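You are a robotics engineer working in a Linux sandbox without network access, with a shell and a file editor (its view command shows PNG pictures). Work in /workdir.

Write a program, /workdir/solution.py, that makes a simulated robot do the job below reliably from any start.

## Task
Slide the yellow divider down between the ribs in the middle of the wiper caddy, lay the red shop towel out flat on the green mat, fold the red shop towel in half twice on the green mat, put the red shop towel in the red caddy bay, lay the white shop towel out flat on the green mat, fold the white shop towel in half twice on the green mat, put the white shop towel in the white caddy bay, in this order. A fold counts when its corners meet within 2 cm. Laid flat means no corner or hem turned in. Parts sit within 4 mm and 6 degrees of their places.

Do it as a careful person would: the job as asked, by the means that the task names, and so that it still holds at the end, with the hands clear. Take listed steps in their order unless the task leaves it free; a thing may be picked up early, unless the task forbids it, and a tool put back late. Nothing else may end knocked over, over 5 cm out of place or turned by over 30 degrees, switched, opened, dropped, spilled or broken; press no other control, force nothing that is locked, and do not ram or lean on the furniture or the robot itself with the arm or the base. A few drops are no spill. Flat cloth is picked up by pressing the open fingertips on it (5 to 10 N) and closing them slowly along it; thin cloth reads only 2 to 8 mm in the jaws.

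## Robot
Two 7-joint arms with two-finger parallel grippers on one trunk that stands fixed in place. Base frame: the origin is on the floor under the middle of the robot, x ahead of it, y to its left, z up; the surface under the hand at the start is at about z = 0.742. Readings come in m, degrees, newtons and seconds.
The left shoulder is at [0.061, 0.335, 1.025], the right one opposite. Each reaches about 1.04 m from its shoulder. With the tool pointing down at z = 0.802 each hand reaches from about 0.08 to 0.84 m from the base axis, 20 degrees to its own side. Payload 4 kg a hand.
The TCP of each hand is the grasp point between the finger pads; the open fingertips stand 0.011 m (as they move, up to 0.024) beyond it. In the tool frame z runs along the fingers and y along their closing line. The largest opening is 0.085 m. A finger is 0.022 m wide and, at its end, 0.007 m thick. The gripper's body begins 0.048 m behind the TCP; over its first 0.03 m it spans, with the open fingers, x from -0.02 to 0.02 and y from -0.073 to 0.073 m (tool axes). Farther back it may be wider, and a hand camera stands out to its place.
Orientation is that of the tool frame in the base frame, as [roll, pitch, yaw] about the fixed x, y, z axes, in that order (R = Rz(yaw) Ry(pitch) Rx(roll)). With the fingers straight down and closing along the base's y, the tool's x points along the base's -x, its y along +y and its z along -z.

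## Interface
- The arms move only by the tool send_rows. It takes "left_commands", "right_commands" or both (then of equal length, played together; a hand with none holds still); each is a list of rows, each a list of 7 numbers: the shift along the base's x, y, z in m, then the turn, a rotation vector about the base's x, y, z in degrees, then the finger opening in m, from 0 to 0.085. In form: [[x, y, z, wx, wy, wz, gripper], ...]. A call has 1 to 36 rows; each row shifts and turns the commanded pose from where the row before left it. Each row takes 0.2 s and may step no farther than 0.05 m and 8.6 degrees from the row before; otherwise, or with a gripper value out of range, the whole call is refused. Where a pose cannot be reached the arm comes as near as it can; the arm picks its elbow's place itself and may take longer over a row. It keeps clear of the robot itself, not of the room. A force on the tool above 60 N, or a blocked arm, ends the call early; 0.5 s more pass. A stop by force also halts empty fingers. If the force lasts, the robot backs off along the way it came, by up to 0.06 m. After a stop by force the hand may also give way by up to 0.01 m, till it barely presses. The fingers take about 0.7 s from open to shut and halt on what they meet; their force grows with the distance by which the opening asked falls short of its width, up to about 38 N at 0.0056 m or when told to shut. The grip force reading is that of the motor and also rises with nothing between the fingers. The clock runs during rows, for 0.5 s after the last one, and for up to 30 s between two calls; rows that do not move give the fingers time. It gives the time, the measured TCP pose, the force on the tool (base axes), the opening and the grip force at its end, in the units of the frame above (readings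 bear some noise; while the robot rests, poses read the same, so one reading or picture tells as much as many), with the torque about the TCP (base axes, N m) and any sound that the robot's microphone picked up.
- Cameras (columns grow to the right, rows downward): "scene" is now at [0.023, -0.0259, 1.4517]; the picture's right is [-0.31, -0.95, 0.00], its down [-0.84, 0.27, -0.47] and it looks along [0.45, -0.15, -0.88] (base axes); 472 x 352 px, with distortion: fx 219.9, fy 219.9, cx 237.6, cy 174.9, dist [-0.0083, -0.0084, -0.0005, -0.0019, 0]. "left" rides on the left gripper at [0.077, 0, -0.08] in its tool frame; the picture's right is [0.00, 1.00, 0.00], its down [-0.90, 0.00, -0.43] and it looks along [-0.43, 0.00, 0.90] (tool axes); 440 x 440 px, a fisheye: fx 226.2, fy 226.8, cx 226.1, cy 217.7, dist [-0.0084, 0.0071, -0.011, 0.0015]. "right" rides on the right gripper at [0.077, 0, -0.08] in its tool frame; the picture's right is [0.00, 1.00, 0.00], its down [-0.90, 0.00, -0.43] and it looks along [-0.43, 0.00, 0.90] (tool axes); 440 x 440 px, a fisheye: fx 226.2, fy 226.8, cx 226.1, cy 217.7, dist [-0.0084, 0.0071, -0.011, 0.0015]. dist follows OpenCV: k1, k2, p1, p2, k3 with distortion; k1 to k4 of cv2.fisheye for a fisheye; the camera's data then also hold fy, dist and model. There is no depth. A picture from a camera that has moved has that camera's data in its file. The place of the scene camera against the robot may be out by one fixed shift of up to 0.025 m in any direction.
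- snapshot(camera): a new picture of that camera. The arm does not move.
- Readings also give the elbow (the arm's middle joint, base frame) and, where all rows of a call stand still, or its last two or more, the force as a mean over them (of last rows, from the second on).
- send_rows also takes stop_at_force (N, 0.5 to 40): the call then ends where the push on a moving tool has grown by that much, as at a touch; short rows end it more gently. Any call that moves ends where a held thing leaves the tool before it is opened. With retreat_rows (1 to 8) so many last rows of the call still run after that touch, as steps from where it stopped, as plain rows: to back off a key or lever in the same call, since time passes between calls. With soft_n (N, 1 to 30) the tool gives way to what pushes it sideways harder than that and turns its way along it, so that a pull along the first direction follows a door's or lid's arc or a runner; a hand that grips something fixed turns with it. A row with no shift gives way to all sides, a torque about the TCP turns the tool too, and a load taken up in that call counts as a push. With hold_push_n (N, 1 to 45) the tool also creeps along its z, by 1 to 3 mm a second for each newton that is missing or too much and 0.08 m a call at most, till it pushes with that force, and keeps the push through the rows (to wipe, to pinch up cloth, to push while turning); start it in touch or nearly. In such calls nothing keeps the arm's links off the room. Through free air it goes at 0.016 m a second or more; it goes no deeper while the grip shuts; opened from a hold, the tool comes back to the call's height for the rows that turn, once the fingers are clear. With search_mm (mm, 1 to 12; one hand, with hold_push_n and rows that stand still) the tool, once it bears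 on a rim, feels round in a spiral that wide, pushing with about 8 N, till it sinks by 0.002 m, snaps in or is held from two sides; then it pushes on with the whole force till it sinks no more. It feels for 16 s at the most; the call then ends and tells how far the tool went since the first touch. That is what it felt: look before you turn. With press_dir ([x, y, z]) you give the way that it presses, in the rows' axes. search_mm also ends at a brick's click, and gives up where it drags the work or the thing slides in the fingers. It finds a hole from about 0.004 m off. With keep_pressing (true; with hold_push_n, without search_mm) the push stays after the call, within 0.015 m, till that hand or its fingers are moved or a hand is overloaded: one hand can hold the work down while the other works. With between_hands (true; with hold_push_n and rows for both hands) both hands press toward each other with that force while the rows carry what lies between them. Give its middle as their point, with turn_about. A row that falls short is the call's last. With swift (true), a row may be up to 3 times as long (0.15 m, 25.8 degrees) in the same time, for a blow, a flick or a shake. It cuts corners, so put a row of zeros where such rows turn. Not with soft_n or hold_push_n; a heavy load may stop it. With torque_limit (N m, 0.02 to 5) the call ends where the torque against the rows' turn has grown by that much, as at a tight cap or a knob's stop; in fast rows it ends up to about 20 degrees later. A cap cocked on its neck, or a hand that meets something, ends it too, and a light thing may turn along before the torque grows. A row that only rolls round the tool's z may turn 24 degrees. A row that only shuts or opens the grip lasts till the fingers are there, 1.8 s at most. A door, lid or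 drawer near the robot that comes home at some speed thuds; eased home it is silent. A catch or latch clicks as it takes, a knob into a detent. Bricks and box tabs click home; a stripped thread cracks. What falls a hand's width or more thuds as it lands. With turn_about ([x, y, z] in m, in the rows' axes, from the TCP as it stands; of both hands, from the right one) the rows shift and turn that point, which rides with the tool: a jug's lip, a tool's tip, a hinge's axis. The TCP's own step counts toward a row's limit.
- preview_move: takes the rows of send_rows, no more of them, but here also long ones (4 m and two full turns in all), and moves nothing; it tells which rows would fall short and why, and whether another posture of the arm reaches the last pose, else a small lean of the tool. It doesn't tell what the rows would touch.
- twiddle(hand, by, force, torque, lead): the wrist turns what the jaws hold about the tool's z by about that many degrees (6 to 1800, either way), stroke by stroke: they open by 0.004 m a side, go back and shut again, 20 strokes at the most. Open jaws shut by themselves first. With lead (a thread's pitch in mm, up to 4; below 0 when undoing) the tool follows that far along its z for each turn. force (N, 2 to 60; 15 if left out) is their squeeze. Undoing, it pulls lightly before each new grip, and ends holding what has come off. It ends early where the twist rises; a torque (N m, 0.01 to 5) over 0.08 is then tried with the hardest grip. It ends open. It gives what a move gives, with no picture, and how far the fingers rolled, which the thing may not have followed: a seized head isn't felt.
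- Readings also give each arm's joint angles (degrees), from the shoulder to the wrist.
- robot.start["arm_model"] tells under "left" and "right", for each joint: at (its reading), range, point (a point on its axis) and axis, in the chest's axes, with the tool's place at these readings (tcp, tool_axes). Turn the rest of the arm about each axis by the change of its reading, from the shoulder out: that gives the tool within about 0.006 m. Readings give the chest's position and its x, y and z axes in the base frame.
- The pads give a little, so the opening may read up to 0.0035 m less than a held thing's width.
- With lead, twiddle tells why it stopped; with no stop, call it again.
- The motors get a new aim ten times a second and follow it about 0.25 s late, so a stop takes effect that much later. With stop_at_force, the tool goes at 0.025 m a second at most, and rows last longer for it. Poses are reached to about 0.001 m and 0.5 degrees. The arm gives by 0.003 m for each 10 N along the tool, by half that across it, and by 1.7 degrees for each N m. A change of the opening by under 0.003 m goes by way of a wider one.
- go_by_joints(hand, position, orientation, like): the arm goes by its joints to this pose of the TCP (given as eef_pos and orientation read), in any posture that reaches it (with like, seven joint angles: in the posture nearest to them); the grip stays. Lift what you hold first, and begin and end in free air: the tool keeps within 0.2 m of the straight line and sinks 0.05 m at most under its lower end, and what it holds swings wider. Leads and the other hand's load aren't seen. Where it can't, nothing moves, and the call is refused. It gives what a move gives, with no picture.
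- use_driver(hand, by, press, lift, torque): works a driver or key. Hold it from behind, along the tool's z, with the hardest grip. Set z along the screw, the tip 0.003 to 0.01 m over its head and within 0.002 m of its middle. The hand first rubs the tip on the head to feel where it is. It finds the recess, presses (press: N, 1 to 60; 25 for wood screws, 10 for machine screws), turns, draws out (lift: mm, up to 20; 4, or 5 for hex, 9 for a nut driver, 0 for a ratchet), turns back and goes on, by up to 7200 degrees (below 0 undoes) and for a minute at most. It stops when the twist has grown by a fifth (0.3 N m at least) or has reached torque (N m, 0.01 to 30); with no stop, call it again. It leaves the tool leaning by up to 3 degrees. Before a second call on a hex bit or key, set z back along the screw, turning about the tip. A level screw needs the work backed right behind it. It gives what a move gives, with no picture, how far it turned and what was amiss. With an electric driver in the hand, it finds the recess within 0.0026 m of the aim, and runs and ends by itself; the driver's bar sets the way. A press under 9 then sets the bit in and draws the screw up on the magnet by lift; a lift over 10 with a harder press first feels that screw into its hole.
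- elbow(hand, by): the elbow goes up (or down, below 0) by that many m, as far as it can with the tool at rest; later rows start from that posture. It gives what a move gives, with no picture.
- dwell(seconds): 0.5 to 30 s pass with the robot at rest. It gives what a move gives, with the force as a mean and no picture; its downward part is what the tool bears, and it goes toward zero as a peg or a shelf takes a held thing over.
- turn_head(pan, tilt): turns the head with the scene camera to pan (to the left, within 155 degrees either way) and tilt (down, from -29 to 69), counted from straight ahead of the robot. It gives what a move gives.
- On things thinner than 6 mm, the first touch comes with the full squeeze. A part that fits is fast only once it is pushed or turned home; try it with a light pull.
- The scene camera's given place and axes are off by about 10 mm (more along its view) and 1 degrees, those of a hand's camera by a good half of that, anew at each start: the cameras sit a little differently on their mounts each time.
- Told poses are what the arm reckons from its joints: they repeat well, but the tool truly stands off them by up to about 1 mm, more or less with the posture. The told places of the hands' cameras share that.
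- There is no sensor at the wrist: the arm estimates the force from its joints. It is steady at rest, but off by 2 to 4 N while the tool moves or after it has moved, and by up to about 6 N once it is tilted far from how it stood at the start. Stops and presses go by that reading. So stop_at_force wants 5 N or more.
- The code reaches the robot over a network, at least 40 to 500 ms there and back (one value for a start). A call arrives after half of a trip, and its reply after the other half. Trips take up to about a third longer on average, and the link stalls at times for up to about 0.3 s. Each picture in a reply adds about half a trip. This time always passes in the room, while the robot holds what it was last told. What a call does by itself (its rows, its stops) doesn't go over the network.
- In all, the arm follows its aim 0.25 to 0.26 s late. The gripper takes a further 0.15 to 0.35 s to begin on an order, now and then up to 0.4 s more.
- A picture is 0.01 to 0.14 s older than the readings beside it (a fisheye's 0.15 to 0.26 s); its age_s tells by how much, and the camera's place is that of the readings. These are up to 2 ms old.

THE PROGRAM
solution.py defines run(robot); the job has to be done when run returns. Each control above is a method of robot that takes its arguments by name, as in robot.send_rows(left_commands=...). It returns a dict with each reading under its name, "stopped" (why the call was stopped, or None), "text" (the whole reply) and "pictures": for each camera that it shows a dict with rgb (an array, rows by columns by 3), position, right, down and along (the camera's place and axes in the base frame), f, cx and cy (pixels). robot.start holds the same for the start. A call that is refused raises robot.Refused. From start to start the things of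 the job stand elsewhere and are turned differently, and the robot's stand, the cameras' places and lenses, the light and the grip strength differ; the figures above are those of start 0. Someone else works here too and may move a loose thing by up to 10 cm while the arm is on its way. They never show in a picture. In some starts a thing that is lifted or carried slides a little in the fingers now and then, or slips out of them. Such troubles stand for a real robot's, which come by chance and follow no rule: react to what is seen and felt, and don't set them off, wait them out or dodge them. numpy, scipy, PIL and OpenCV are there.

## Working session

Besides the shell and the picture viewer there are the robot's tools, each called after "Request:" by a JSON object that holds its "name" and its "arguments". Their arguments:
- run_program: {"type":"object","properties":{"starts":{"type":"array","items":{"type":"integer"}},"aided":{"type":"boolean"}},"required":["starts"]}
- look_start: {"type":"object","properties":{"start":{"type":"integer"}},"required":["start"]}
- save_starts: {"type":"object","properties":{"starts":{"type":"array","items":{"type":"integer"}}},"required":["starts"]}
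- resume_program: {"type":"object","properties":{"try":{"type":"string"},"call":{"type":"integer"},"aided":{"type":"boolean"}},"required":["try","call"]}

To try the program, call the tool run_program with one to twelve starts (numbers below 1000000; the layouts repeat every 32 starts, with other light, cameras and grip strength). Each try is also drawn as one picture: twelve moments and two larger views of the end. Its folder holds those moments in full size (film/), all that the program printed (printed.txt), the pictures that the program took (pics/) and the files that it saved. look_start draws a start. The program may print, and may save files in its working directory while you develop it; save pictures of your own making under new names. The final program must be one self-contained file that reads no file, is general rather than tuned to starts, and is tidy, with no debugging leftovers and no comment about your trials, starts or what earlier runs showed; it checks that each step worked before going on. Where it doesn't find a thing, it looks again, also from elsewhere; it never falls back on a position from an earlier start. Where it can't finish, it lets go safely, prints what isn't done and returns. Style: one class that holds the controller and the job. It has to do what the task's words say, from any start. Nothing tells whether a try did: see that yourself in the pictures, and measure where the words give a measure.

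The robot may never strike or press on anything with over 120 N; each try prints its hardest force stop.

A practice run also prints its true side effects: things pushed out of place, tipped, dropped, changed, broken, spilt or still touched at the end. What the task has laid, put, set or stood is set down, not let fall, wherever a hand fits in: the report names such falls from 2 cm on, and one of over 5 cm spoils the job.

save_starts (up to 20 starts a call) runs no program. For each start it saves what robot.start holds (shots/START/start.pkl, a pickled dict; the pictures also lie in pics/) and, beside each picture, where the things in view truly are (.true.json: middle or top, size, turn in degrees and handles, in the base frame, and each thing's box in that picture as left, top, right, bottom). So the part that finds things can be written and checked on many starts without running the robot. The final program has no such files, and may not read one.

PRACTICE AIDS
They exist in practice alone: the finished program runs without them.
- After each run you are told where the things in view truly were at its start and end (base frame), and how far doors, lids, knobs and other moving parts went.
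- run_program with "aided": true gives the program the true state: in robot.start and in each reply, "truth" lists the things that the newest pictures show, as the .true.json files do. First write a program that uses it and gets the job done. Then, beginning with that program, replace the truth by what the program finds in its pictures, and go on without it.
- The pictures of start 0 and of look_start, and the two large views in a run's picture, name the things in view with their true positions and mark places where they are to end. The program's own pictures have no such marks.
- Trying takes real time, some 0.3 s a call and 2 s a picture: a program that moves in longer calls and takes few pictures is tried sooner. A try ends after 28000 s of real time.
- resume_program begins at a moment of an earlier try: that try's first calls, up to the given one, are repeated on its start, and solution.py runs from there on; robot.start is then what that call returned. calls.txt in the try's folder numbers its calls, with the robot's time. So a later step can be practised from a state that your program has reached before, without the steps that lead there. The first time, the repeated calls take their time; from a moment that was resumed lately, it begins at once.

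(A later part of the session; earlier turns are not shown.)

```bash
cd /workdir && wc -l src/*.py && cat mk.sh && cat src/00_head.py src/10_motion.py
```

```text
   83 src/00_head.py
  184 src/10_motion.py
  153 src/20_camera.py
   90 src/30_mat.py
  116 src/40_divider.py
  245 src/41_divider.py
   86 src/50_towel.py
  290 src/60_spread.py
  126 src/70_fold.py
   56 src/80_job.py
    4 src/90_run.py
 1433 total
#!/bin/bash
# mk.sh experiment-files...
cd /workdir; cat src/[0-8]*.py dev/devbase.py dev/which.py "$@" > solution.py; python3 -m py_compile solution.py; date
"""Fits the divider into the wiper caddy, then spreads, folds and stows both shop towels."""
import itertools

import cv2
import numpy as np
from scipy.ndimage import gaussian_filter1d
from scipy.optimize import least_squares
from scipy.spatial.transform import Rotation

HANDS = ("left", "right")
SIDE = {"left": 1.0, "right": -1.0}
OTHER = {"left": "right", "right": "left"}

# The robot (m). A pose is [x, y, z, yaw, lean x, lean y, opening]: the yaw turns the hand that
# points straight down, and the lean (degrees) tips its wrist toward +x or +y.
SHOULDER = np.array([0.06, 0.33, 1.025])
WRIST_TO_TCP = 0.31
WRIST_RANGE = (0.275, 0.718)
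POINTING_DOWN = Rotation.from_euler("xyz", [180, 0, 180], degrees=True)
PARKED_JOINTS = [-30.0, 21.0, 0.0, 87.0, 0.0, 72.0, 120.0]
DOWN = [0.0, 0.0, -1.0]
OPEN = 0.085
FINGERTIP = 0.024
FINGER_WIDTH = 0.022

# The things (m).
MAT_Z = 0.742
TABLE_Z = MAT_Z - 0.002
TRAVEL_Z = MAT_Z + 0.13
MAT_SIZE = np.array([0.365, 0.4])
TOWEL_SIDE = 0.298
TOUCH_Z = MAT_Z + FINGERTIP + 0.003
PINCH_GAP = 0.045
TAIL = 0.014
LANDING = (30.0, 0.004)
# For each fold: the push of the fingers (N), how far in from the edge they pinch (m), the hands'
# turn against the crease, and how far the left and right ones lean apart (degrees).
FIRST_FOLD = {"push": 8.0, "inset": 0.014, "flip": 0.0, "leans": (0.0, 0.0), "layered": False}
SECOND_FOLD = {"push": 12.0, "inset": 0.008, "flip": 180.0, "leans": (21.0, 15.0), "layered": True}
# The first fold leaves this much of the lower hem bare, so that the fingers can bear on it.
BARE_HEM = 0.008
FOLD_DRAG = 0.03
FOLD_TILT = 30.0
STOW_GAP = 0.04
STOW_BEYOND = 0.007
STOW_ASIDE = 0.012
STOW_DRIFT = 1.1
SQUEEZE_STEP = 0.005
DIVIDER_SIZE = np.array([0.194, 0.006, 0.06])
DIVIDER_CORNERS = np.array(list(itertools.product((-0.5, 0.5), repeat=3))) * DIVIDER_SIZE
# How freely a fit shifts (m) and turns (degrees) the divider on its length, thickness and height.
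STANDING = np.array([0.03, 0.03, 0.0003, 0.2, 0.2, 10.0])
LOOSE = np.array([0.03, 0.03, 0.03, 30.0, 15.0, 15.0])
HELD = np.array([0.02, 0.003, 0.0001, 0.1, 0.05, 1.0])
SEATED = np.array([0.003, 0.0005, 0.02, 0.1, 3.0, 0.1])
CADDY_FLOOR_Z = TABLE_Z + 0.004
CADDY_RIM_Z = TABLE_Z + 0.045
SEATED_Z = CADDY_FLOOR_Z + DIVIDER_SIZE[2] / 2
CADDY_SIZE = np.array([0.4, 0.204])
BAY_OFFSET = 0.1
LABEL_SIZE = np.array([0.165, 0.17])

# Colours as log(R/G) and log(B/G), counted from the table top's.
TABLE_TINT = np.array([0.2, -0.28])
TINTS = (("table", (0.0, 0.0)), ("green", (-0.57, 0.04)), ("red", (0.5, 0.22)),
         ("white", (-0.18, 0.26)), ("yellow", (0.03, -0.8)), ("yellow", (-0.17, -0.27)))


class TowelJob:
    """Moves the two arms, reads their cameras and does the job step by step.

    A step that goes wrong raises RuntimeError; the caller makes the hands safe and tries again.
    """

    def __init__(self, robot):
        self.robot = robot
        self.now = robot.start
        self.aim = {hand: self.measured(hand, 0.0, OPEN) for hand in HANDS}
        self.mount_error = {hand: np.zeros(6) for hand in HANDS}
        self.survey = []
        self.mat = None
        self.caddy = None

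    # ------------------------------------------------------------------ poses

    @staticmethod
    def rotation(pose):
        lean = Rotation.from_rotvec([-pose[5], pose[4], 0.0], degrees=True)
        return lean * Rotation.from_euler("z", pose[3], degrees=True) * POINTING_DOWN

    @staticmethod
    def unit(degrees):
        return np.array([np.cos(np.radians(degrees)), np.sin(np.radians(degrees))])

    @staticmethod
    def bearing(vector):
        return float(np.degrees(np.arctan2(vector[1], vector[0])))

    @staticmethod
    def nearest_turn(angle, to, period=360.0):
        return angle + period * np.round((to - angle) / period)

    @staticmethod
    def altered(pose, by=(0.0, 0.0, 0.0), z=None, gap=None):
        pose = np.array(pose, float)
        pose[:len(by)] += by
        if z is not None:
            pose[2] = z
        if gap is not None:
            pose[6] = gap
        return pose

    def pose_of(self, at, rotation, near_yaw, gap):
        up = -rotation.apply([0.0, 0.0, 1.0])
        lean = np.degrees(np.arccos(np.clip(up[2], -1, 1))) * up[:2] / (np.hypot(*up[:2]) + 1e-12)
        pose = np.r_[at, 0.0, lean, gap]
        yaw = (self.rotation(pose).inv() * rotation).as_rotvec(degrees=True)[2]
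        pose[3] = self.nearest_turn(-yaw, near_yaw)
        return pose

    def measured(self, hand, near_yaw=None, gap=None):
        rotation = Rotation.from_euler("xyz", self.now[hand + "_orientation"], degrees=True)
        if near_yaw is None:
            near_yaw, gap = self.aim[hand][3], self.aim[hand][6]
        return self.pose_of(self.now[hand + "_eef_pos"], rotation, near_yaw, gap)

    @staticmethod
    def tipping(axis):
        """The least rotation that takes the vertical onto the line of this axis."""
        hinge = np.cross([0.0, 0.0, np.sign(axis[2])], axis)
        return Rotation.from_rotvec(hinge / np.sinc(np.arccos(min(abs(axis[2]), 1.0)) / np.pi))

    def turned(self, pose, turn, about):
        return self.pose_of(about + turn.apply(pose[:3] - about), turn * self.rotation(pose), pose[3], pose[6])

    def backed_off(self, pose, distance):
        return self.altered(pose, by=self.rotation(pose).apply([0.0, 0.0, -distance]))

    def shortfall(self, hand, pose):
        """The shift that brings the wrist of this pose into the range that the arm serves."""
        arm = pose[:3] - self.rotation(pose).apply([0.0, 0.0, WRIST_TO_TCP]) - SHOULDER * [1.0, SIDE[hand], 1.0]
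        length = np.linalg.norm(arm)
        return arm * (np.clip(length, *WRIST_RANGE) / length - 1.0)

    def overreach(self, hand, pose):
        return np.linalg.norm(self.shortfall(hand, pose))

    def within_reach(self, hand, pose):
        shift = self.shortfall(hand, pose)
        return self.altered(pose, by=shift * max(1.0 - 0.006 / (np.linalg.norm(shift) + 1e-9), 0.0))

    def reach(self, hand, at, yaw, gap, lean=(0.0, 0.0), pivot=FINGERTIP):
        """An upright hand at `at`, leaned as far as it takes about a point `pivot` below its TCP."""
        inward = SHOULDER[:2] * [1.0, SIDE[hand]] - np.asarray(at[:2])
        inward /= np.linalg.norm(inward)
        poses = []
        for more in sorted(range(-20, 46), key=abs):
            pose = np.r_[at, yaw, lean + more * inward, gap]
            pose[:3] -= self.rotation(pose).apply([0.0, 0.0, pivot]) + [0.0, 0.0, pivot]
            if not self.overreach(hand, pose):
                return pose
            poses.append(pose)
        return min(poses, key=lambda pose: self.overreach(hand, pose))

    def gap(self, hand):
        return self.now[hand + "_finger_gap"]

    def force(self, hand):
        return np.array(self.now[hand + "_wrist_force"])

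    # ------------------------------------------------------------------ moving

    def plan(self, legs):
        """Cuts legs into rows of poses. A leg holds a pose for each hand that moves, and may hold
        `step` (m a row), `rows` (the least number) and `ramp` (the opening changes gradually)."""
        hands = [hand for hand in HANDS if any(hand in leg for leg in legs)]
        tracks = {hand: [self.aim[hand]] for hand in hands}
        for leg in legs:
            ends = {hand: (tracks[hand][-1], leg.get(hand, tracks[hand][-1])) for hand in hands}
            count = leg.get("rows", 1)
            for start, end in ends.values():
                turn = abs(end[3] - start[3]) + np.linalg.norm(end[4:6] - start[4:6])
                count = max(count, np.linalg.norm(end[:3] - start[:3]) / leg.get("step", 0.042),
                            turn / 8.2)
            count = int(np.ceil(count))
            for hand, (start, end) in ends.items():
                for pose in np.linspace(start, end, count + 1)[1:]:
                    pose = self.within_reach(hand, pose) if hand in leg else pose
                    tracks[hand].append(pose if leg.get("ramp") else self.altered(pose, gap=end[6]))
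        return tracks

    def rows_of(self, track):
        return [[*map(float, end[:3] - start[:3]),
                 *map(float, (self.rotation(end) * self.rotation(start).inv()).as_rotvec(degrees=True)),
                 float(np.clip(end[6], 0.0, OPEN))] for start, end in zip(track, track[1:])]

    def attempt(self, *legs, **options):
        """Plays the legs, and tells whether they were played to their end."""
        tracks = self.plan(legs)
        for first in range(0, len(next(iter(tracks.values()))) - 1, 36):
            parts = {hand: track[first:first + 37] for hand, track in tracks.items()}
            rows = {hand + "_commands": self.rows_of(part) for hand, part in parts.items()}
            self.now = self.robot.send_rows(**rows, **options)
            cut = bool(self.now["stopped"]) or "out of reach" in self.now["text"]
            for hand, part in parts.items():
                self.follow(hand, part, cut, "hold_push_n" in options)
            if cut:
                return False
        return True

    def follow(self, hand, track, cut, pushed):
        """Keeps the aim in step with the robot's own commanded pose."""
        if cut:
            here = np.array(self.now[hand + "_eef_pos"])
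            rotation = Rotation.from_euler("xyz", self.now[hand + "_orientation"], degrees=True)
            reached = min(track, key=lambda pose: np.linalg.norm(pose[:3] - here)
                          + 0.1 * (self.rotation(pose) * rotation.inv()).magnitude())
            self.aim[hand] = self.measured(hand, reached[3], reached[6])
            return
        self.aim[hand] = track[-1].copy()
        actual = self.measured(hand)
        if pushed:
            self.aim[hand][2] = actual[2] - 0.0008 * self.force(hand)[2]
        elif np.linalg.norm(self.force(hand)) < 3.5:
            if np.linalg.norm(actual[:3] - self.aim[hand][:3]) > 0.002:
                self.aim[hand][:3] = actual[:3]
            if np.linalg.norm(actual[3:6] - self.aim[hand][3:6]) > 0.8:
                self.aim[hand][3:6] = actual[3:6]

    def move(self, *legs, **options):
        if not self.attempt(*legs, **options):
            raise RuntimeError(self.now["stopped"] or "a pose was out of reach")

    def parking(self, hand):
        """A pose out of the other arm's way."""
        return self.reach(hand, [0.45, 0.55 * SIDE[hand], MAT_Z + 0.27], 90.0 * SIDE[hand], OPEN)

    def unwind(self, hand):
        """Parks the hand by way of its joints, which brings the arm into its roomiest posture."""
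        pose = self.parking(hand)
        orientation = self.rotation(pose).as_euler("xyz", degrees=True)
        try:
            self.now = self.robot.go_by_joints(hand=hand, position=pose[:3].tolist(),
                                               orientation=orientation.tolist(), like=PARKED_JOINTS)
        except self.robot.Refused:
            return
        self.aim[hand] = self.measured(hand, pose[3], self.aim[hand][6])

    def fly(self, settle=0, **goals):
        """Takes empty hands to their goals, rising clear of the things on the table first."""
        for last in (False, True):
            low = [hand for hand in goals if self.aim[hand][2] < TRAVEL_Z - 0.01]
            legs = [{hand: self.altered(self.aim[hand], z=TRAVEL_Z) for hand in low}] if low else []
            legs.append({hand: self.altered(goal, z=max(goal[2], TRAVEL_Z)) for hand, goal in goals.items()})
            if any(goal[2] < TRAVEL_Z for goal in goals.values()):
                legs.append({**goals, "step": 0.03})
            if settle:
                legs.append({**goals, "rows": settle})
            if self.attempt(*legs):
                return
            if last or self.now["stopped"]:
                raise RuntimeError(self.now["stopped"] or "a pose was out of reach")
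            self.attempt({hand: self.altered(self.aim[hand], z=max(self.aim[hand][2], TRAVEL_Z + 0.08))
                          for hand in goals})
            for hand in goals:
                self.unwind(hand)
```

```bash
cd /workdir && cat src/20_camera.py src/30_mat.py
```

```text
    # ------------------------------------------------------------------ cameras

    def shoot(self, camera):
        return self.view_of(camera, self.robot.snapshot(camera=camera)["pictures"][camera])

    def view_of(self, camera, picture):
        """A picture with its camera's place, the pixels that show the room, and their tints."""
        view = dict(picture, camera=camera,
                    axes=np.array([picture["right"], picture["down"], picture["along"]], float))
        rgb = cv2.GaussianBlur(np.asarray(picture["rgb"], np.float32), (0, 0), 0.7)
        rows, columns = np.indices(rgb.shape[:2])
        free = np.ones(rgb.shape[:2], bool)
        if camera != "scene":
            aside, gap = np.abs(columns - picture["cx"]), self.gap(camera)
            free = (rows < 243) | ((aside < max(1300 * gap - 50, 600 * gap - 8)) & (rows < 345))
            free |= (aside > 48 + 950 * gap) & (rows < 285)
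            free &= np.hypot(columns - picture["cx"], rows - picture["cy"]) < 240
        free[:2], free[-2:], free[:, :2], free[:, -2:] = False, False, False, False
        view["image"], view["free"] = rgb, free
        view["table"] = self.table_colour(view)
        return view

    @staticmethod
    def tint(rgb):
        logs = np.log(np.maximum(rgb, 0.0) + 3.0)
        return logs[..., [0, 2]] - logs[..., [1]]

    def table_colour(self, view):
        """The table top's colour in this picture, the reference for all other colours."""
        rgb = view["image"][view["free"] & (view["image"][..., 1] > 50)]
        tints, centre = self.tint(rgb), TABLE_TINT
        for radius in (0.2, 0.12, 0.08):
            near = np.linalg.norm(tints - centre, axis=1) < radius
            if near.sum() < 200:
                return 130.0 * np.exp([centre[0], 0.0, centre[1]])
            centre = np.median(tints[near], axis=0)
        return np.median(rgb[near], axis=0)

    def placed(self, view, error=None):
        """The camera's place and axes, with the error of its mount taken out."""
        if error is None:
            error = self.mount_error.get(view["camera"], np.zeros(6))
        return (view["position"] + error[:3] @ view["axes"],
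                Rotation.from_rotvec(error[3:]).as_matrix() @ view["axes"])

    def project(self, view, points):
        position, axes = self.placed(view)
        x, y, z = np.moveaxis((np.asarray(points, float) - position) @ axes.T, -1, 0)
        k = view["dist"]
        if view["model"] == "fisheye":
            radius = np.hypot(x, y) + 1e-12
            angle = np.arctan2(radius, z)
            scale = angle * np.polyval([k[3], k[2], k[1], k[0], 1.0], angle ** 2) / radius
        else:
            z = np.maximum(z, 1e-6)
            scale = np.polyval([k[1], k[0], 1.0], np.minimum((x * x + y * y) / z ** 2, 2.5)) / z
        return np.stack([view["cx"] + view["f"] * x * scale, view["cy"] + view["fy"] * y * scale], -1)

    def rays(self, view, pixels, error=None):
        """The place of a hand's camera and the directions in which it sees these pixels."""
        position, axes = self.placed(view, error)
        offset = (np.asarray(pixels, float) - [view["cx"], view["cy"]]) / [view["f"], view["fy"]]
        radius = np.linalg.norm(offset, axis=-1, keepdims=True) + 1e-12
        angle, k = radius, view["dist"]
        for _ in range(5):
            angle = radius / np.polyval([k[3], k[2], k[1], k[0], 1.0], angle ** 2)
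        return position, np.concatenate([offset / radius * np.sin(angle), np.cos(angle)], -1) @ axes

    def on_level(self, view, pixels, z, error=None):
        position, directions = self.rays(view, pixels, error)
        return position[:2] + directions[..., :2] * (z - position[2]) / directions[..., 2:]

    @staticmethod
    def read(view, pixels):
        """Colours (over the table's) at a 2D array of pixels, and where they show the room."""
        u, v = np.moveaxis(pixels.astype(np.float32), -1, 0)
        rgb = cv2.remap(view["image"], u, v, cv2.INTER_LINEAR)
        seen = cv2.remap(view["free"].astype(np.uint8), u, v, cv2.INTER_NEAREST) > 0
        return rgb * (130.0 / view["table"]), seen

    def sample(self, view, points):
        return self.read(view, self.project(view, points))

    def top_view(self, view, centre, half, z, cell):
        """The picture as a map of the level z: its colours, what is seen, and the cells' places."""
        steps = np.arange(-half, half, cell)
        places = np.stack(np.meshgrid(centre[0] + steps, centre[1] + steps, indexing="ij"), -1)
        rgb, seen = self.sample(view, np.dstack([places, np.full(places.shape[:2], z)]))
        return rgb, seen, places

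    def mask_of(self, rgb, colour):
        tints = self.tint(rgb)
        nearest = np.argmin([np.linalg.norm(tints - tint, axis=-1) for _, tint in TINTS], axis=0)
        return np.array([name == colour for name, _ in TINTS])[nearest] & (rgb.max(axis=-1) > 40)

    @staticmethod
    def patches(mask, least=1):
        """The connected parts of a mask with their holes filled, the largest first."""
        contours, _ = cv2.findContours(mask.astype(np.uint8), cv2.RETR_EXTERNAL, cv2.CHAIN_APPROX_NONE)
        contours = sorted((c for c in contours if cv2.contourArea(c) >= least),
                          key=cv2.contourArea, reverse=True)
        return [cv2.drawContours(np.zeros(mask.shape, np.uint8), [c], -1, 1, -1) > 0 for c in contours]

    def box_of(self, points, near_turn=0.0):
        """Middle, size and turn of the least rectangle round the points, turned about as given."""
        _, _, turn = cv2.minAreaRect(np.asarray(points, np.float32) * 1000)
        turn = self.nearest_turn(turn, near_turn, 90.0)
        axes = np.array([self.unit(turn), self.unit(turn + 90)])
        low, high = (points @ axes.T).min(axis=0), (points @ axes.T).max(axis=0)
        return (low + high) / 2 @ axes, high - low, turn

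    def sharpen(self, view, pixels, across):
        """Moves pixels along `across` onto the edge there. Gives those that lie on a clear edge,
        and the colours beyond it."""
        across = across / (np.linalg.norm(across, axis=1, keepdims=True) + 1e-12)
        offsets = np.linspace(-4.0, 4.0, 33)
        rgb, seen = self.read(view, pixels[:, None] + offsets[:, None] * across[:, None])
        near, far = rgb[:, :4].mean(axis=1), rgb[:, -4:].mean(axis=1)
        contrast = np.linalg.norm(far - near, axis=1)
        clear = seen.all(axis=1) & (contrast > 25)
        share = np.einsum("ijk,ik->ij", rgb - near[:, None], far - near)[clear] / contrast[clear, None] ** 2
        crossing = [np.interp(0.5, np.maximum.accumulate(row), offsets) for row in share]
        return pixels[clear] + np.reshape(crossing, (-1, 1)) * across[clear], far[clear]

    def border(self, view, mask, every=1):
        """The pixels on the outer border of a mask of the picture, and the colours beyond them."""
        contours, _ = cv2.findContours(mask.astype(np.uint8), cv2.RETR_EXTERNAL, cv2.CHAIN_APPROX_NONE)
        pixels = [contour[::every, 0] for contour in contours if len(contour) > 12]
        if not pixels:
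            return np.zeros((0, 2)), np.zeros((0, 3))
        u, v = np.vstack(pixels).T
        down, right = np.gradient(cv2.GaussianBlur(mask.astype(np.float32), (0, 0), 2.0))
        return self.sharpen(view, np.stack([u, v], -1).astype(float), -np.stack([right[v, u], down[v, u]], -1))

    def coloured(self, view, colour):
        """The mask of the picture's pixels that have this colour."""
        return self.mask_of(view["image"] * (130.0 / view["table"]), colour) & view["free"]

    def outside_box(self, points, box, size):
        """How far level points lie outside a rectangle (x, y, turn); below 0 inside it."""
        axes = np.array([self.unit(box[2]), self.unit(box[2] + 90)])
        return (np.abs((points - box[:2]) @ axes.T) - np.asarray(size) / 2).max(axis=-1)

    def looking_at(self, hand, target, height, yaw=None):
        """The pose whose camera stands `height` above the mat's level, over the target."""
        yaw = 90.0 * SIDE[hand] if yaw is None else yaw
        at = np.asarray(target[:2]) + (0.077 - 0.03 * height) * self.unit(yaw)
        return self.reach(hand, [*at, MAT_Z + height - 0.08], yaw, OPEN, pivot=height - 0.08)

    def look(self, hand, pose):
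        self.fly(settle=2, **{hand: pose, OTHER[hand]: self.parking(OTHER[hand])})
        return self.shoot(hand)

    # ------------------------------------------------------------------ the mat

    def mat_in(self, view):
        """Middle and turn of the green patch that best matches the mat, or None."""
        cell = 0.005
        rgb, seen, places = self.top_view(view, (0.6, 0.0), 0.7, MAT_Z, cell)
        table = self.mask_of(rgb, "table") & seen
        for patch in self.patches(self.mask_of(rgb, "green") & seen, 0.4 * MAT_SIZE.prod() / cell ** 2):
            middle, size, turn = self.box_of(places[patch])
            rim = (cv2.dilate(patch.astype(np.uint8), np.ones((7, 7))) > 0) & ~patch & seen
            if np.abs(size - MAT_SIZE).max() < 0.05 and table[rim].mean() > 0.4:
                return np.r_[middle, turn]
        return None

    def find_mat(self):
        for camera in ("scene", "right", "left"):
            self.mat = self.mat_in(self.view_of(camera, self.robot.start["pictures"][camera]))
            if self.mat is not None:
                return
        for hand, y in itertools.product(("right", "left"), (0.1, -0.05, 0.3)):
            self.fly(**{hand: self.looking_at(hand, (0.52, y * SIDE[hand]), 0.42),
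                        OTHER[hand]: self.parking(OTHER[hand])})
            for camera in (hand, "scene"):
                self.mat = self.mat_in(self.shoot(camera))
                if self.mat is not None:
                    return
        raise RuntimeError("the green mat was not found")

    def on_mat(self, ahead, left):
        return self.mat[:2] + ahead * self.unit(self.mat[2]) + left * self.unit(self.mat[2] + 90)

    def search(self, finder, name, views=()):
        """What `finder` finds in these views or, failing that, in new ones from all round the mat."""
        for view in views:
            found = finder(view)
            if found is not None:
                return found
        for hand, ahead, aside, yaw in (("right", 0.05, 0.0, 0), ("right", 0.05, 0.3, 90),
                                        ("left", 0.05, 0.3, 90), ("right", 0.2, 0.1, 90),
                                        ("left", 0.2, 0.1, 90), ("left", -0.05, 0.0, 0)):
            pose = self.looking_at(hand, self.on_mat(ahead, aside * SIDE[hand]), 0.38, yaw * SIDE[hand])
            found = finder(self.look(hand, pose))
            if found is not None:
                return found
        raise RuntimeError(f"the {name} was not found")

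    def look_down_on(self, place, height, finder, name):
        """Looks from above at a thing thought to be there, and follows it if it is elsewhere."""
        for _ in range(3):
            hand = "right" if place[1] < self.mat[1] + 0.15 else "left"
            view = self.look(hand, self.looking_at(hand, place, height))
            found = self.search(finder, name, [view])
            seen_at = np.atleast_2d(found[0] if isinstance(found, tuple) else found)[:, :2].mean(axis=0)
            if np.linalg.norm(seen_at - place[:2]) < 0.17 * height:
                break
            place = seen_at
        return view, found

    def calibrate(self, hand):
        """Finds how the hand's camera sits on its mount, from several views of the mat's edges."""
        views = []
        for yaw, height, ahead, aside in ((0, 0.33, -0.03, 0.03), (170, 0.3, -0.02, 0.05),
                                          (130, 0.22, -0.1, 0.12), (90, 0.33, 0.0, 0.03)):
            pose = self.looking_at(hand, self.on_mat(ahead, aside * SIDE[hand]), height, yaw * SIDE[hand])
            views.append(self.look(hand, pose))
            if len(views) == 1 and self.mat_in(views[0]) is not None:
                self.mat = self.mat_in(views[0])
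        self.fit_mount(hand, views)
        self.survey += views

    def fit_mount(self, hand, views):
        edges = []
        for view in views:
            pixels, beyond = self.border(view, self.coloured(view, "green"), every=6)
            edges.append(pixels[self.mask_of(beyond, "table")])

        def off_edge(guess):
            points = [self.on_level(view, pixels, MAT_Z, guess[:6]) for view, pixels in zip(views, edges)]
            return self.outside_box(np.vstack(points), guess[6:9], guess[9:])

        guess = np.r_[self.mount_error[hand], self.mat, MAT_SIZE]
        for span in (0.04, 0.004):
            near = np.abs(off_edge(guess)) < span
            if near.sum() < 150:
                raise RuntimeError("too little of the mat's edge was seen")
            fit = least_squares(lambda x: 1000 * np.r_[off_edge(x)[near], 0.05 * x[:3], 0.03 * x[3:6],
                                                       3.0 * (x[9:] - MAT_SIZE)],
                                guess, loss="soft_l1", f_scale=0.4, x_scale="jac")
            guess = fit.x
        self.mount_error[hand], self.mat = guess[:6], guess[6:9]
```

```bash
cd /workdir && cat src/40*.py src/41*.py
```

```text
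    # ------------------------------------------------------------------ seeing caddy and divider

    def caddy_in(self, view):
        """The caddy's middle and the bearing of its red bay, from the bays' labels, or None."""
        cell = 0.004
        rgb, seen, places = self.top_view(view, self.mat, 0.72, CADDY_FLOOR_Z, cell)
        pale = self.mask_of(rgb, "white") & seen
        bare = (self.mask_of(rgb, "table") | self.mask_of(rgb, "green")) & seen
        for patch in self.patches(self.mask_of(rgb, "red") & seen, 0.3 * LABEL_SIZE.prod() / cell ** 2):
            rim = (cv2.dilate(patch.astype(np.uint8), np.ones((7, 7))) > 0) & ~patch & seen
            middle, _, turn = self.box_of(places[patch])
            scores = {}
            for way in turn + 90.0 * np.arange(4):
                other = np.r_[middle - 1.8 * BAY_OFFSET * self.unit(way), way]
                area = self.outside_box(places, other, (0.16, 0.08)) < 0
                scores[way] = np.mean((pale & (rgb[..., 1] > 140))[area]) - 5 * np.mean(bare[area])
            way = max(scores, key=scores.get)
            if pale[rim].mean() > 0.5 and scores[way] > 0.15:
                along = places[patch] @ self.unit(way)
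                back = middle @ self.unit(way) - along.min() + BAY_OFFSET - LABEL_SIZE[0] / 2
                return np.r_[middle - back * self.unit(way), way]
        return None

    def fit_caddy(self, view, caddy):
        """Refines the caddy's pose on the edges of its labels, seen from above."""
        def off_label(points, guess):
            return np.min([self.outside_box(points, guess[:3] + np.r_[bay * self.unit(guess[2]), 0.0],
                                            LABEL_SIZE + guess[3]) for bay in (-BAY_OFFSET, BAY_OFFSET)], axis=0)

        guess = np.r_[caddy, 0.0]
        pixels, _ = self.border(view, self.coloured(view, "red"), every=2)
        for span in (0.03, 0.004, 0.002):
            points = self.on_level(view, pixels, CADDY_FLOOR_Z)
            points = points[np.abs(off_label(points, guess)) < span]
            if len(points) < 40:
                raise RuntimeError("the caddy's labels were not seen well")
            guess = least_squares(lambda x: 1000 * np.r_[off_label(points, x), 3.0 * x[3]], guess,
                                  loss="soft_l1", f_scale=0.3, x_scale="jac").x
            pixels = self.label_edges(view, guess[:3])
        return guess[:3]

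    def label_edges(self, view, caddy):
        spots, ways = [], []
        for bay, side in itertools.product((-BAY_OFFSET, BAY_OFFSET), range(4)):
            outward, along = self.unit(caddy[2] + 90 * side), self.unit(caddy[2] + 90 * side + 90)
            if side % 2 or outward @ self.unit(caddy[2]) * bay < 0:
                middle = caddy[:2] + bay * self.unit(caddy[2]) + outward * LABEL_SIZE[side % 2] / 2
                for offset in np.linspace(-0.075, 0.075, 15 if side % 2 else 50):
                    spots.append([*(middle + offset * along), CADDY_FLOOR_Z])
                    ways.append([*(0.001 * outward), 0.0])
        pixels = self.project(view, spots)
        pixels, beyond = self.sharpen(view, pixels, self.project(view, np.add(spots, ways)) - pixels)
        return pixels[~self.mask_of(beyond, "yellow")]

    @staticmethod
    def off_divider(plate, position, directions):
        """The angles by which sight lines pass outside the divider. A plate is its middle and its
        rotation, whose axes run along its length, its thickness and its height."""
        sights = plate[0] + plate[1].apply(DIVIDER_CORNERS) - position
        normals = np.cross(sights[:, None], sights[None])[~np.eye(8, dtype=bool)]
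        normals /= np.linalg.norm(normals, axis=1, keepdims=True) + 1e-15
        return (directions @ normals[(normals @ sights.T < 1e-9).all(axis=1)].T).max(axis=-1)

    def fit_divider(self, views, plate, slack):
        """Fits the plate to the yellow outlines; `slack` tells how freely it shifts and turns along
        its axes. Gives the plate and the least share by which it covers the yellow of a picture."""
        def moved(x):
            return plate[0] + plate[1].apply(x[:3] * slack[:3]), \
                plate[1] * Rotation.from_rotvec(x[3:6] * slack[3:], degrees=True)

        def misfit(x):
            return np.concatenate([*(views[0]["f"] * self.off_divider(moved(x), *edge) - x[6] for edge in edges), x])

        pixels = np.dstack(np.indices(views[0]["free"].shape)[::-1])
        grids, yellows, edges = [self.rays(view, pixels[::2, ::2]) for view in views], [], []
        for view, grid in zip(views, grids):
            near = np.kron(self.off_divider(plate, *grid) < 0.2, np.ones((2, 2), bool))
            yellows.append(self.coloured(view, "yellow") & near[:len(pixels), :pixels.shape[1]])
            border, beyond = self.border(view, yellows[-1])
            edges.append(self.rays(view, border[beyond.max(axis=1) > 75]))
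            if len(edges[-1][1]) < 40:
                return plate, 0.0
        fitted, shares = moved(least_squares(misfit, np.zeros(7), loss="soft_l1", f_scale=0.4, max_nfev=60).x), []
        for view, grid, yellow in zip(views, grids, yellows):
            shown = (view["free"] & (yellow | ((view["image"] * (130.0 / view["table"])).max(axis=-1) > 75)))[::2, ::2]
            model = (view["f"] * self.off_divider(fitted, *grid) < 1.0) & shown
            shares.append((model & yellow[::2, ::2]).sum() / (model | yellow[::2, ::2]).sum())
        return fitted, min(shares)

    def divider_in(self, view):
        """The divider's plate as far as one picture tells it, or None."""
        cell = 0.003
        rgb, seen, places = self.top_view(view, self.mat, 0.66, SEATED_Z, cell)
        for patch in self.patches(self.mask_of(rgb, "yellow") & seen, 20)[:2]:
            middle, size, turn = self.box_of(places[patch])
            turn += 90.0 * (size[1] > size[0])
            for roll, end in itertools.product((0.0, 90.0), (0.0, -0.5, 0.5)):
                at = np.r_[middle + end * (DIVIDER_SIZE[0] - size.max()) * self.unit(turn), SEATED_Z]
                guess = at, Rotation.from_euler("xz", [roll, turn], degrees=True)
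                plate, share = self.fit_divider([view], guess, LOOSE * [1.0, 1.0, 0.3, 1.0, 1.0, 1.0])
                if share > 0.7 and abs(plate[0][2] - SEATED_Z) < 0.05:
                    return plate
        return None

    def divider_between(self, views, rough):
        """The divider's plate, however it stands or lies, from two pictures."""
        guesses = [(rough[0], rough[1] * Rotation.from_euler("x", roll, degrees=True)) for roll in (0, 45, 90, 135)]
        plate, _ = max((self.fit_divider(views, guess, LOOSE) for guess in guesses), key=lambda fit: fit[1])
        plate, share = self.fit_divider(views, plate, LOOSE)
        if share < 0.6:
            raise RuntimeError("the divider was not seen well")
        tip = self.tipping(plate[1].as_matrix()[:, 2])
        if tip.magnitude() < np.radians(5) and abs(plate[0][2] - SEATED_Z) < 0.006:
            return np.r_[plate[0][:2], SEATED_Z], tip.inv() * plate[1]
        return plate

    # ------------------------------------------------------------------ fitting the divider

    def locate_caddy(self):
        rough = self.search(self.caddy_in, "caddy", self.survey[::-1]) if self.caddy is None else self.caddy
        self.caddy = self.fit_caddy(*self.look_down_on(rough, 0.24, self.caddy_in, "caddy"))

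    def locate_divider(self):
        rough = self.search(self.divider_in, "divider")
        first, rough = self.look_down_on(rough[0], 0.25, self.divider_in, "divider")
        aside = self.unit(self.nearest_turn(self.bearing(rough[1].as_matrix()[:, 0]) + 90, 180.0, 180))
        second = self.look(first["camera"], self.looking_at(first["camera"], rough[0][:2] + 0.11 * aside, 0.25))
        return self.divider_between([first, second], rough)

    def holding(self, middle, yaw, tilt, offset, gap=0.0):
        """The pose that holds a standing divider, leaning along it and off its middle by so much."""
        height = middle[2] + DIVIDER_SIZE[2] / 2 - 0.009 + 0.00022 * tilt
        return np.r_[middle[:2] + offset * self.unit(yaw), height, yaw, tilt * self.unit(yaw), gap]

    def choose_hold(self, plate):
        """The hand, yaw, tilt and offset that reach both the divider and its slot. Where it is out
        of reach head on, the jaws come at it a little askew and its loose rest turns along."""
        slot = np.r_[self.caddy[:2], SEATED_Z]
        tip = self.tipping(plate[1].as_matrix()[:, 2])
        heading = self.bearing((tip.inv() * plate[1]).as_matrix()[:, 0])
        choices = []
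        for hand, way, tilt, offset, askew in itertools.product(
                HANDS, (90, 230), (0, 15, 30, 40, 47, 54), (0.0, 0.02, 0.035, 0.05), range(-24, 25, 3)):
            yaw = self.nearest_turn(heading, way * SIDE[hand], 180) + askew
            final = self.nearest_turn(self.caddy[2] + 90, yaw, 180)
            cost = abs(askew) + 0.1 * tilt + 100 * offset + 2 * (hand == "left") + 3 * (abs(yaw) > 180) + 100 * (abs(final) > 285)
            if not choices or cost < min(choices)[0]:
                beyond = max(self.overreach(hand, self.turned(self.holding(plate[0], yaw, tilt, offset), tip, plate[0])),
                             self.overreach(hand, self.holding(slot, final, tilt, offset)))
                choices.append((cost + 4000 * max(beyond - 0.006, 0.0) + 300 * beyond, hand, yaw, tilt, offset))
        return min(choices)[1:]

    def grip(self, hand, pose, width=DIVIDER_SIZE[1]):
        """Shuts the jaws on the divider with their full force."""
        for _ in range(3):
            self.attempt({hand: self.altered(pose, gap=0.0), "rows": 3})
            if -0.0035 < self.gap(hand) - width < 0.0015 and self.now[hand + "_grasp_force"] > 15:
                return
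            self.let_go({hand: self.altered(pose, gap=width + 0.01), "rows": 2})
        raise RuntimeError("the jaws did not close on the divider")

    def come_over(self, hand, pose, plate):
        """Brings the hand close over its pose on the divider; gives the plate as seen from there."""
        over = self.altered(pose, by=np.r_[-0.012 * self.unit(self.bearing(pose[:2])), 0.045])
        self.fly(settle=2, **{hand: over, OTHER[hand]: self.parking(OTHER[hand])})
        seen, share = self.fit_divider([self.shoot(hand)], plate, STANDING)
        if share < 0.7 or np.linalg.norm(seen[0] - plate[0]) > 0.008:
            raise RuntimeError("the divider was not where it had been seen")
        return seen

    def pick_divider(self, plate):
        """Takes the upright divider and lifts it; gives the hand and the tilt and offset of its hold."""
        hand, yaw, tilt, offset = self.choose_hold(plate)
        tip = self.tipping(plate[1].as_matrix()[:, 2])
        pose = self.turned(self.holding(plate[0], yaw, tilt, offset, gap=0.045), tip, plate[0])
        pose[:3] += self.come_over(hand, pose, plate)[0] - plate[0]
        self.move({hand: self.altered(pose, by=tip.apply([0.0, 0.0, 0.03])), "step": 0.015})
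        self.move({hand: pose, "step": 0.005}, stop_at_force=15)
        self.move({hand: self.altered(pose, gap=0.014), "rows": 2, "ramp": True})
        self.grip(hand, pose)
        lifted = self.altered(self.aim[hand], by=[0.0, 0.0, 0.056])
        self.move({hand: lifted, "step": 0.012}, {hand: self.turned(lifted, tip.inv(), lifted[:3])})
        return hand, tilt, offset

    def spanning(self, middle, yaw, tilt, offset, gap=0.0):
        """The pose that holds a lying divider across its width."""
        height = middle[2] - 0.002 + FINGER_WIDTH / 2 * abs(np.sin(np.radians(tilt)))
        pose = np.r_[middle[:2] + offset * self.unit(yaw), height, yaw, tilt * self.unit(yaw), gap]
        return self.backed_off(pose, self.fingertip(DIVIDER_SIZE[2]))

    def pick_up_fallen(self, plate):
        """Takes the lying divider across its width, with the fingers clear of the caddy's walls;
        gives the hand and the tilt and offset of its hold."""
        tip = self.tipping(plate[1].as_matrix()[:, 1])
        heading = self.bearing((tip.inv() * plate[1]).as_matrix()[:, 0])
        choices = []
        for hand, way, tilt, offset in itertools.product(HANDS, (0, 180), (0, -12, 12, -24, 24), np.linspace(-0.075, 0.075, 11)):
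            yaw = self.nearest_turn(heading + way, 130 * SIDE[hand])
            pose = self.turned(self.spanning(plate[0], yaw, tilt, offset, 0.074), tip, plate[0])
            fingers = self.tip_of(pose)[:2] + np.outer([-0.045, 0.045], self.unit(yaw + 90))
            room = np.abs(self.outside_box(fingers, self.caddy, CADDY_SIZE)).min()
            cost = 10 * self.overreach(hand, pose) + 4 * max(0.03 - room, 0.0) + abs(abs(offset) - 0.055)
            choices.append((cost + 0.002 * abs(tilt) + 0.0002 * abs(yaw - 110 * SIDE[hand]) - 0.3 * pose[2], hand, tilt, offset, pose))
        _, hand, tilt, offset, pose = min(choices, key=lambda choice: choice[0])
        self.come_over(hand, pose, plate)
        self.move({hand: self.backed_off(pose, 0.02), "step": 0.015})
        if self.attempt({hand: self.backed_off(pose, -0.012), "step": 0.004}, stop_at_force=8):
            pose = self.backed_off(pose, -0.004)
        elif np.linalg.norm(self.aim[hand][:3] - pose[:3]) < 0.012:
            pose = self.backed_off(self.aim[hand], 0.005)
        self.attempt({hand: pose, "step": 0.005})
        self.grip(hand, pose, DIVIDER_SIZE[2])
        self.move({hand: self.altered(self.aim[hand], z=self.aim[hand][2] + 0.06), "step": 0.012})
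        return hand, tilt, offset

    def stand_up(self, plate):
        """Lifts the lying divider and hands it over by its edge; the other hand stands it on the mat."""
        giver, tilt, offset = self.pick_up_fallen(plate)
        taker, yaw = OTHER[giver], self.nearest_turn(0.0, self.aim[giver][3], 180)
        middle = np.r_[self.on_mat(0.52 - self.mat[0], np.clip(-self.mat[1], -0.1, 0.1)), MAT_Z + 0.09]
        leans = {hand: Rotation.from_euler("x", -45 * SIDE[hand], degrees=True) for hand in HANDS}
        offering = self.turned(self.spanning(middle, yaw, tilt, offset), leans[giver], middle)
        offset = min(0.125 - abs(offset), 0.08) * (-1 if offset * self.unit(yaw)[0] > 0 else 1)
        taking = self.turned(self.holding(middle, 0.0, 0.0, offset, 0.035), leans[taker], middle)
        self.move({giver: self.altered(offering, z=max(self.aim[giver][2], offering[2])), "step": 0.025}, {giver: offering})
        self.fly(**{taker: self.backed_off(taking, 0.09)})
        self.move({taker: self.backed_off(taking, 0.03), "step": 0.02})
        self.move({taker: taking, "step": 0.005}, stop_at_force=12)
        self.grip(taker, taking)
        self.let_go({giver: self.altered(offering, gap=0.08), "rows": 4})
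        self.move({giver: self.backed_off(self.aim[giver], 0.1), "step": 0.02})
        self.fly(**{giver: self.parking(giver)})
        self.stand_divider(taker, 0.0, offset)
        self.let_go({**self.raised([taker], 0.0, 0.04), "rows": 3})

    def held_plate(self, hand, view, tilt, offset):
        """The divider as the camera of the holding hand sees it, and how far along it has slid."""
        pose = self.measured(hand)
        middle = pose[:3] - self.holding(np.zeros(3), pose[3], tilt, offset)[:3]
        turn = Rotation.from_euler("z", pose[3], degrees=True)
        fits = [self.fit_divider([view], (middle + turn.apply([slid, 0.0, 0.0]), turn), HELD)
                for slid in (0.0, 0.012, 0.03)]
        plate, share = max(fits, key=lambda fit: fit[1])
        if share < 0.5 or self.gap(hand) < 0.003:
            raise RuntimeError("the divider is not in the hand")
        return plate, (plate[0] - middle) @ turn.apply([1.0, 0.0, 0.0])

    def stand_divider(self, hand, tilt, offset):
        """Stands the divider on the mat and loosens the jaws; gives the pose of a square hold on it."""
        middle = np.r_[self.on_mat(0.0, 0.05 * SIDE[hand]), MAT_Z + DIVIDER_SIZE[2] / 2]
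        pose = self.holding(middle, self.aim[hand][3], tilt, offset)
        high = max(self.aim[hand][2], pose[2] + 0.075)
        self.move({hand: self.altered(self.aim[hand], z=high), "step": 0.02},
                  {hand: self.altered(pose, z=high), "step": 0.03})
        self.attempt({hand: self.altered(pose, by=[0.0, 0.0, -0.012]), "step": 0.005}, stop_at_force=10)
        self.attempt({hand: self.altered(self.aim[hand], gap=0.012), "rows": 4})
        self.attempt({hand: self.altered(pose, gap=0.012), "step": 0.005})
        return pose

    def level_divider(self, hand, tilt, offset):
        self.grip(hand, self.stand_divider(hand, tilt, offset))
        self.move({hand: self.altered(self.aim[hand], by=[0.0, 0.0, 0.054]), "step": 0.02})

    def line_up(self, hand, tilt, offset, slid, nudge):
        """Hovers with the divider over its slot, corrected by sight. False if it slid in the jaws."""
        yaw = self.nearest_turn(self.caddy[2] + 90, self.aim[hand][3], 180)
        middle = np.r_[self.caddy[:2] - slid * self.unit(yaw), SEATED_Z + 0.048]
        pose = self.holding(middle, yaw, tilt, offset)
        self.move({hand: self.altered(pose, by=[0.0, 0.0, 0.008]), "step": 0.03})
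        for _ in range(4):
            self.move({hand: pose, "step": 0.01}, {"rows": 2})
            view = self.shoot(hand)
            plate, now_slid = self.held_plate(hand, view, tilt, offset)
            if abs(now_slid - slid) > 0.0015:
                return False
            rough = self.caddy_in(view)
            if rough is not None and self.label_share(view, self.caddy) < 0.9:
                self.caddy = rough
            self.caddy = self.fit_caddy(view, self.caddy)
            shift = self.caddy[:2] + nudge * self.unit(self.caddy[2]) - plate[0][:2]
            turn = self.nearest_turn(self.caddy[2] + 90 - self.bearing(plate[1].as_matrix()[:, 0]), 0.0, 180)
            middle[:2] += shift
            yaw += turn
            pose = self.holding(middle, yaw, tilt, offset)
            if np.linalg.norm(shift) < 0.0025 and abs(turn) < 1.0:
                self.move({hand: pose})
                return True
        raise RuntimeError("the divider could not be lined up with its slot")

    def label_share(self, view, caddy):
        """The share of the red label's place that looks red."""
        rgb, seen, places = self.top_view(view, caddy, 0.25, CADDY_FLOOR_Z, 0.004)
        label = np.r_[caddy[:2] + BAY_OFFSET * self.unit(caddy[2]), caddy[2]]
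        area = (self.outside_box(places, label, LABEL_SIZE) < 0) & seen
        red = np.any(self.patches(self.mask_of(rgb, "red") & seen) or [~area], axis=0)
        return red[area].sum() / max(area.sum(), 1)

    def slide_in(self, hand):
        """Lowers the divider between the ribs. Where an end catches, the wrist feels which one, and
        the divider is moved over toward the other; if that does not help it is backed out again."""
        hover, shift = self.aim[hand].copy(), 0.0
        along, across = self.unit(hover[3]), self.unit(hover[3] + 90)
        free = np.array(self.now[hand + "_wrist_torque"][:2]), self.measured(hand)[2] - hover[2]
        for depth in (0.015, 0.018, 0.021):
            pose = self.altered(hover, by=[*(shift * along), -depth])
            self.move({hand: self.altered(self.aim[hand], z=hover[2] - 0.002), "step": 0.006},
                      {hand: self.altered(pose, z=hover[2] - 0.002)}, {hand: pose, "step": 0.003})
            twist = (self.now[hand + "_wrist_torque"][:2] - free[0]) @ across
            if abs(twist) < 0.3 and self.measured(hand)[2] - pose[2] - free[1] < 0.0016:
                self.attempt({hand: self.altered(pose, z=hover[2] - 0.052), "step": 0.004}, stop_at_force=12)
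                if self.aim[hand][2] < hover[2] - 0.043:
                    return True
                break
            shift += 0.0012 * np.sign(twist)
        self.move({hand: self.altered(self.aim[hand], z=hover[2] + 0.008), "step": 0.008})
        return False

    def divider_is_seated(self):
        view = self.look("right", self.looking_at("right", self.caddy[:2] - [0.07, 0.0], 0.28))
        self.caddy = self.fit_caddy(view, self.caddy)
        home = np.r_[self.caddy[:2], SEATED_Z], Rotation.from_euler("z", self.caddy[2] + 90, degrees=True)
        plate, share = self.fit_divider([view], home, SEATED)
        shift = np.abs(home[1].inv().apply(plate[0] - home[0]))
        turn = np.degrees((home[1].inv() * plate[1]).magnitude())
        return share > 0.7 and shift.max() < 0.005 and turn < 3.0

    def seat_divider(self, hand, tilt, offset):
        """Brings the held divider over its slot and slides it down."""
        slid = self.held_plate(hand, self.shoot(hand), tilt, offset)[1]
        square = abs(slid) < 0.003
        for nudge in (0.0, 0.0, 0.0007, -0.0007, 0.0014, -0.0014, 0.0):
            if not square:
                self.level_divider(hand, tilt, offset)
                slid = self.held_plate(hand, self.shoot(hand), tilt, offset)[1]
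            square = self.line_up(hand, tilt, offset, slid, nudge)
            if square and self.slide_in(hand):
                return
        raise RuntimeError("the divider did not go between the ribs")

    def insert_divider(self):
        self.locate_caddy()
        for _ in range(4):
            plate = self.locate_divider()
            if abs(plate[1].as_matrix()[2, 2]) < 0.6:
                self.stand_up(plate)
                continue
            hand, tilt, offset = self.pick_divider(plate)
            try:
                if tilt < 50:
                    self.seat_divider(hand, tilt, offset)
                    break
                self.stand_divider(hand, tilt, offset)
            except RuntimeError:
                if self.gap(hand) > 0.003:
                    self.stand_divider(hand, tilt, offset)
                raise
            finally:
                self.let_go({**self.raised([hand], 0.0, 0.04), "rows": 3})
        if not self.divider_is_seated():
            raise RuntimeError("the divider does not sit in its place")
```

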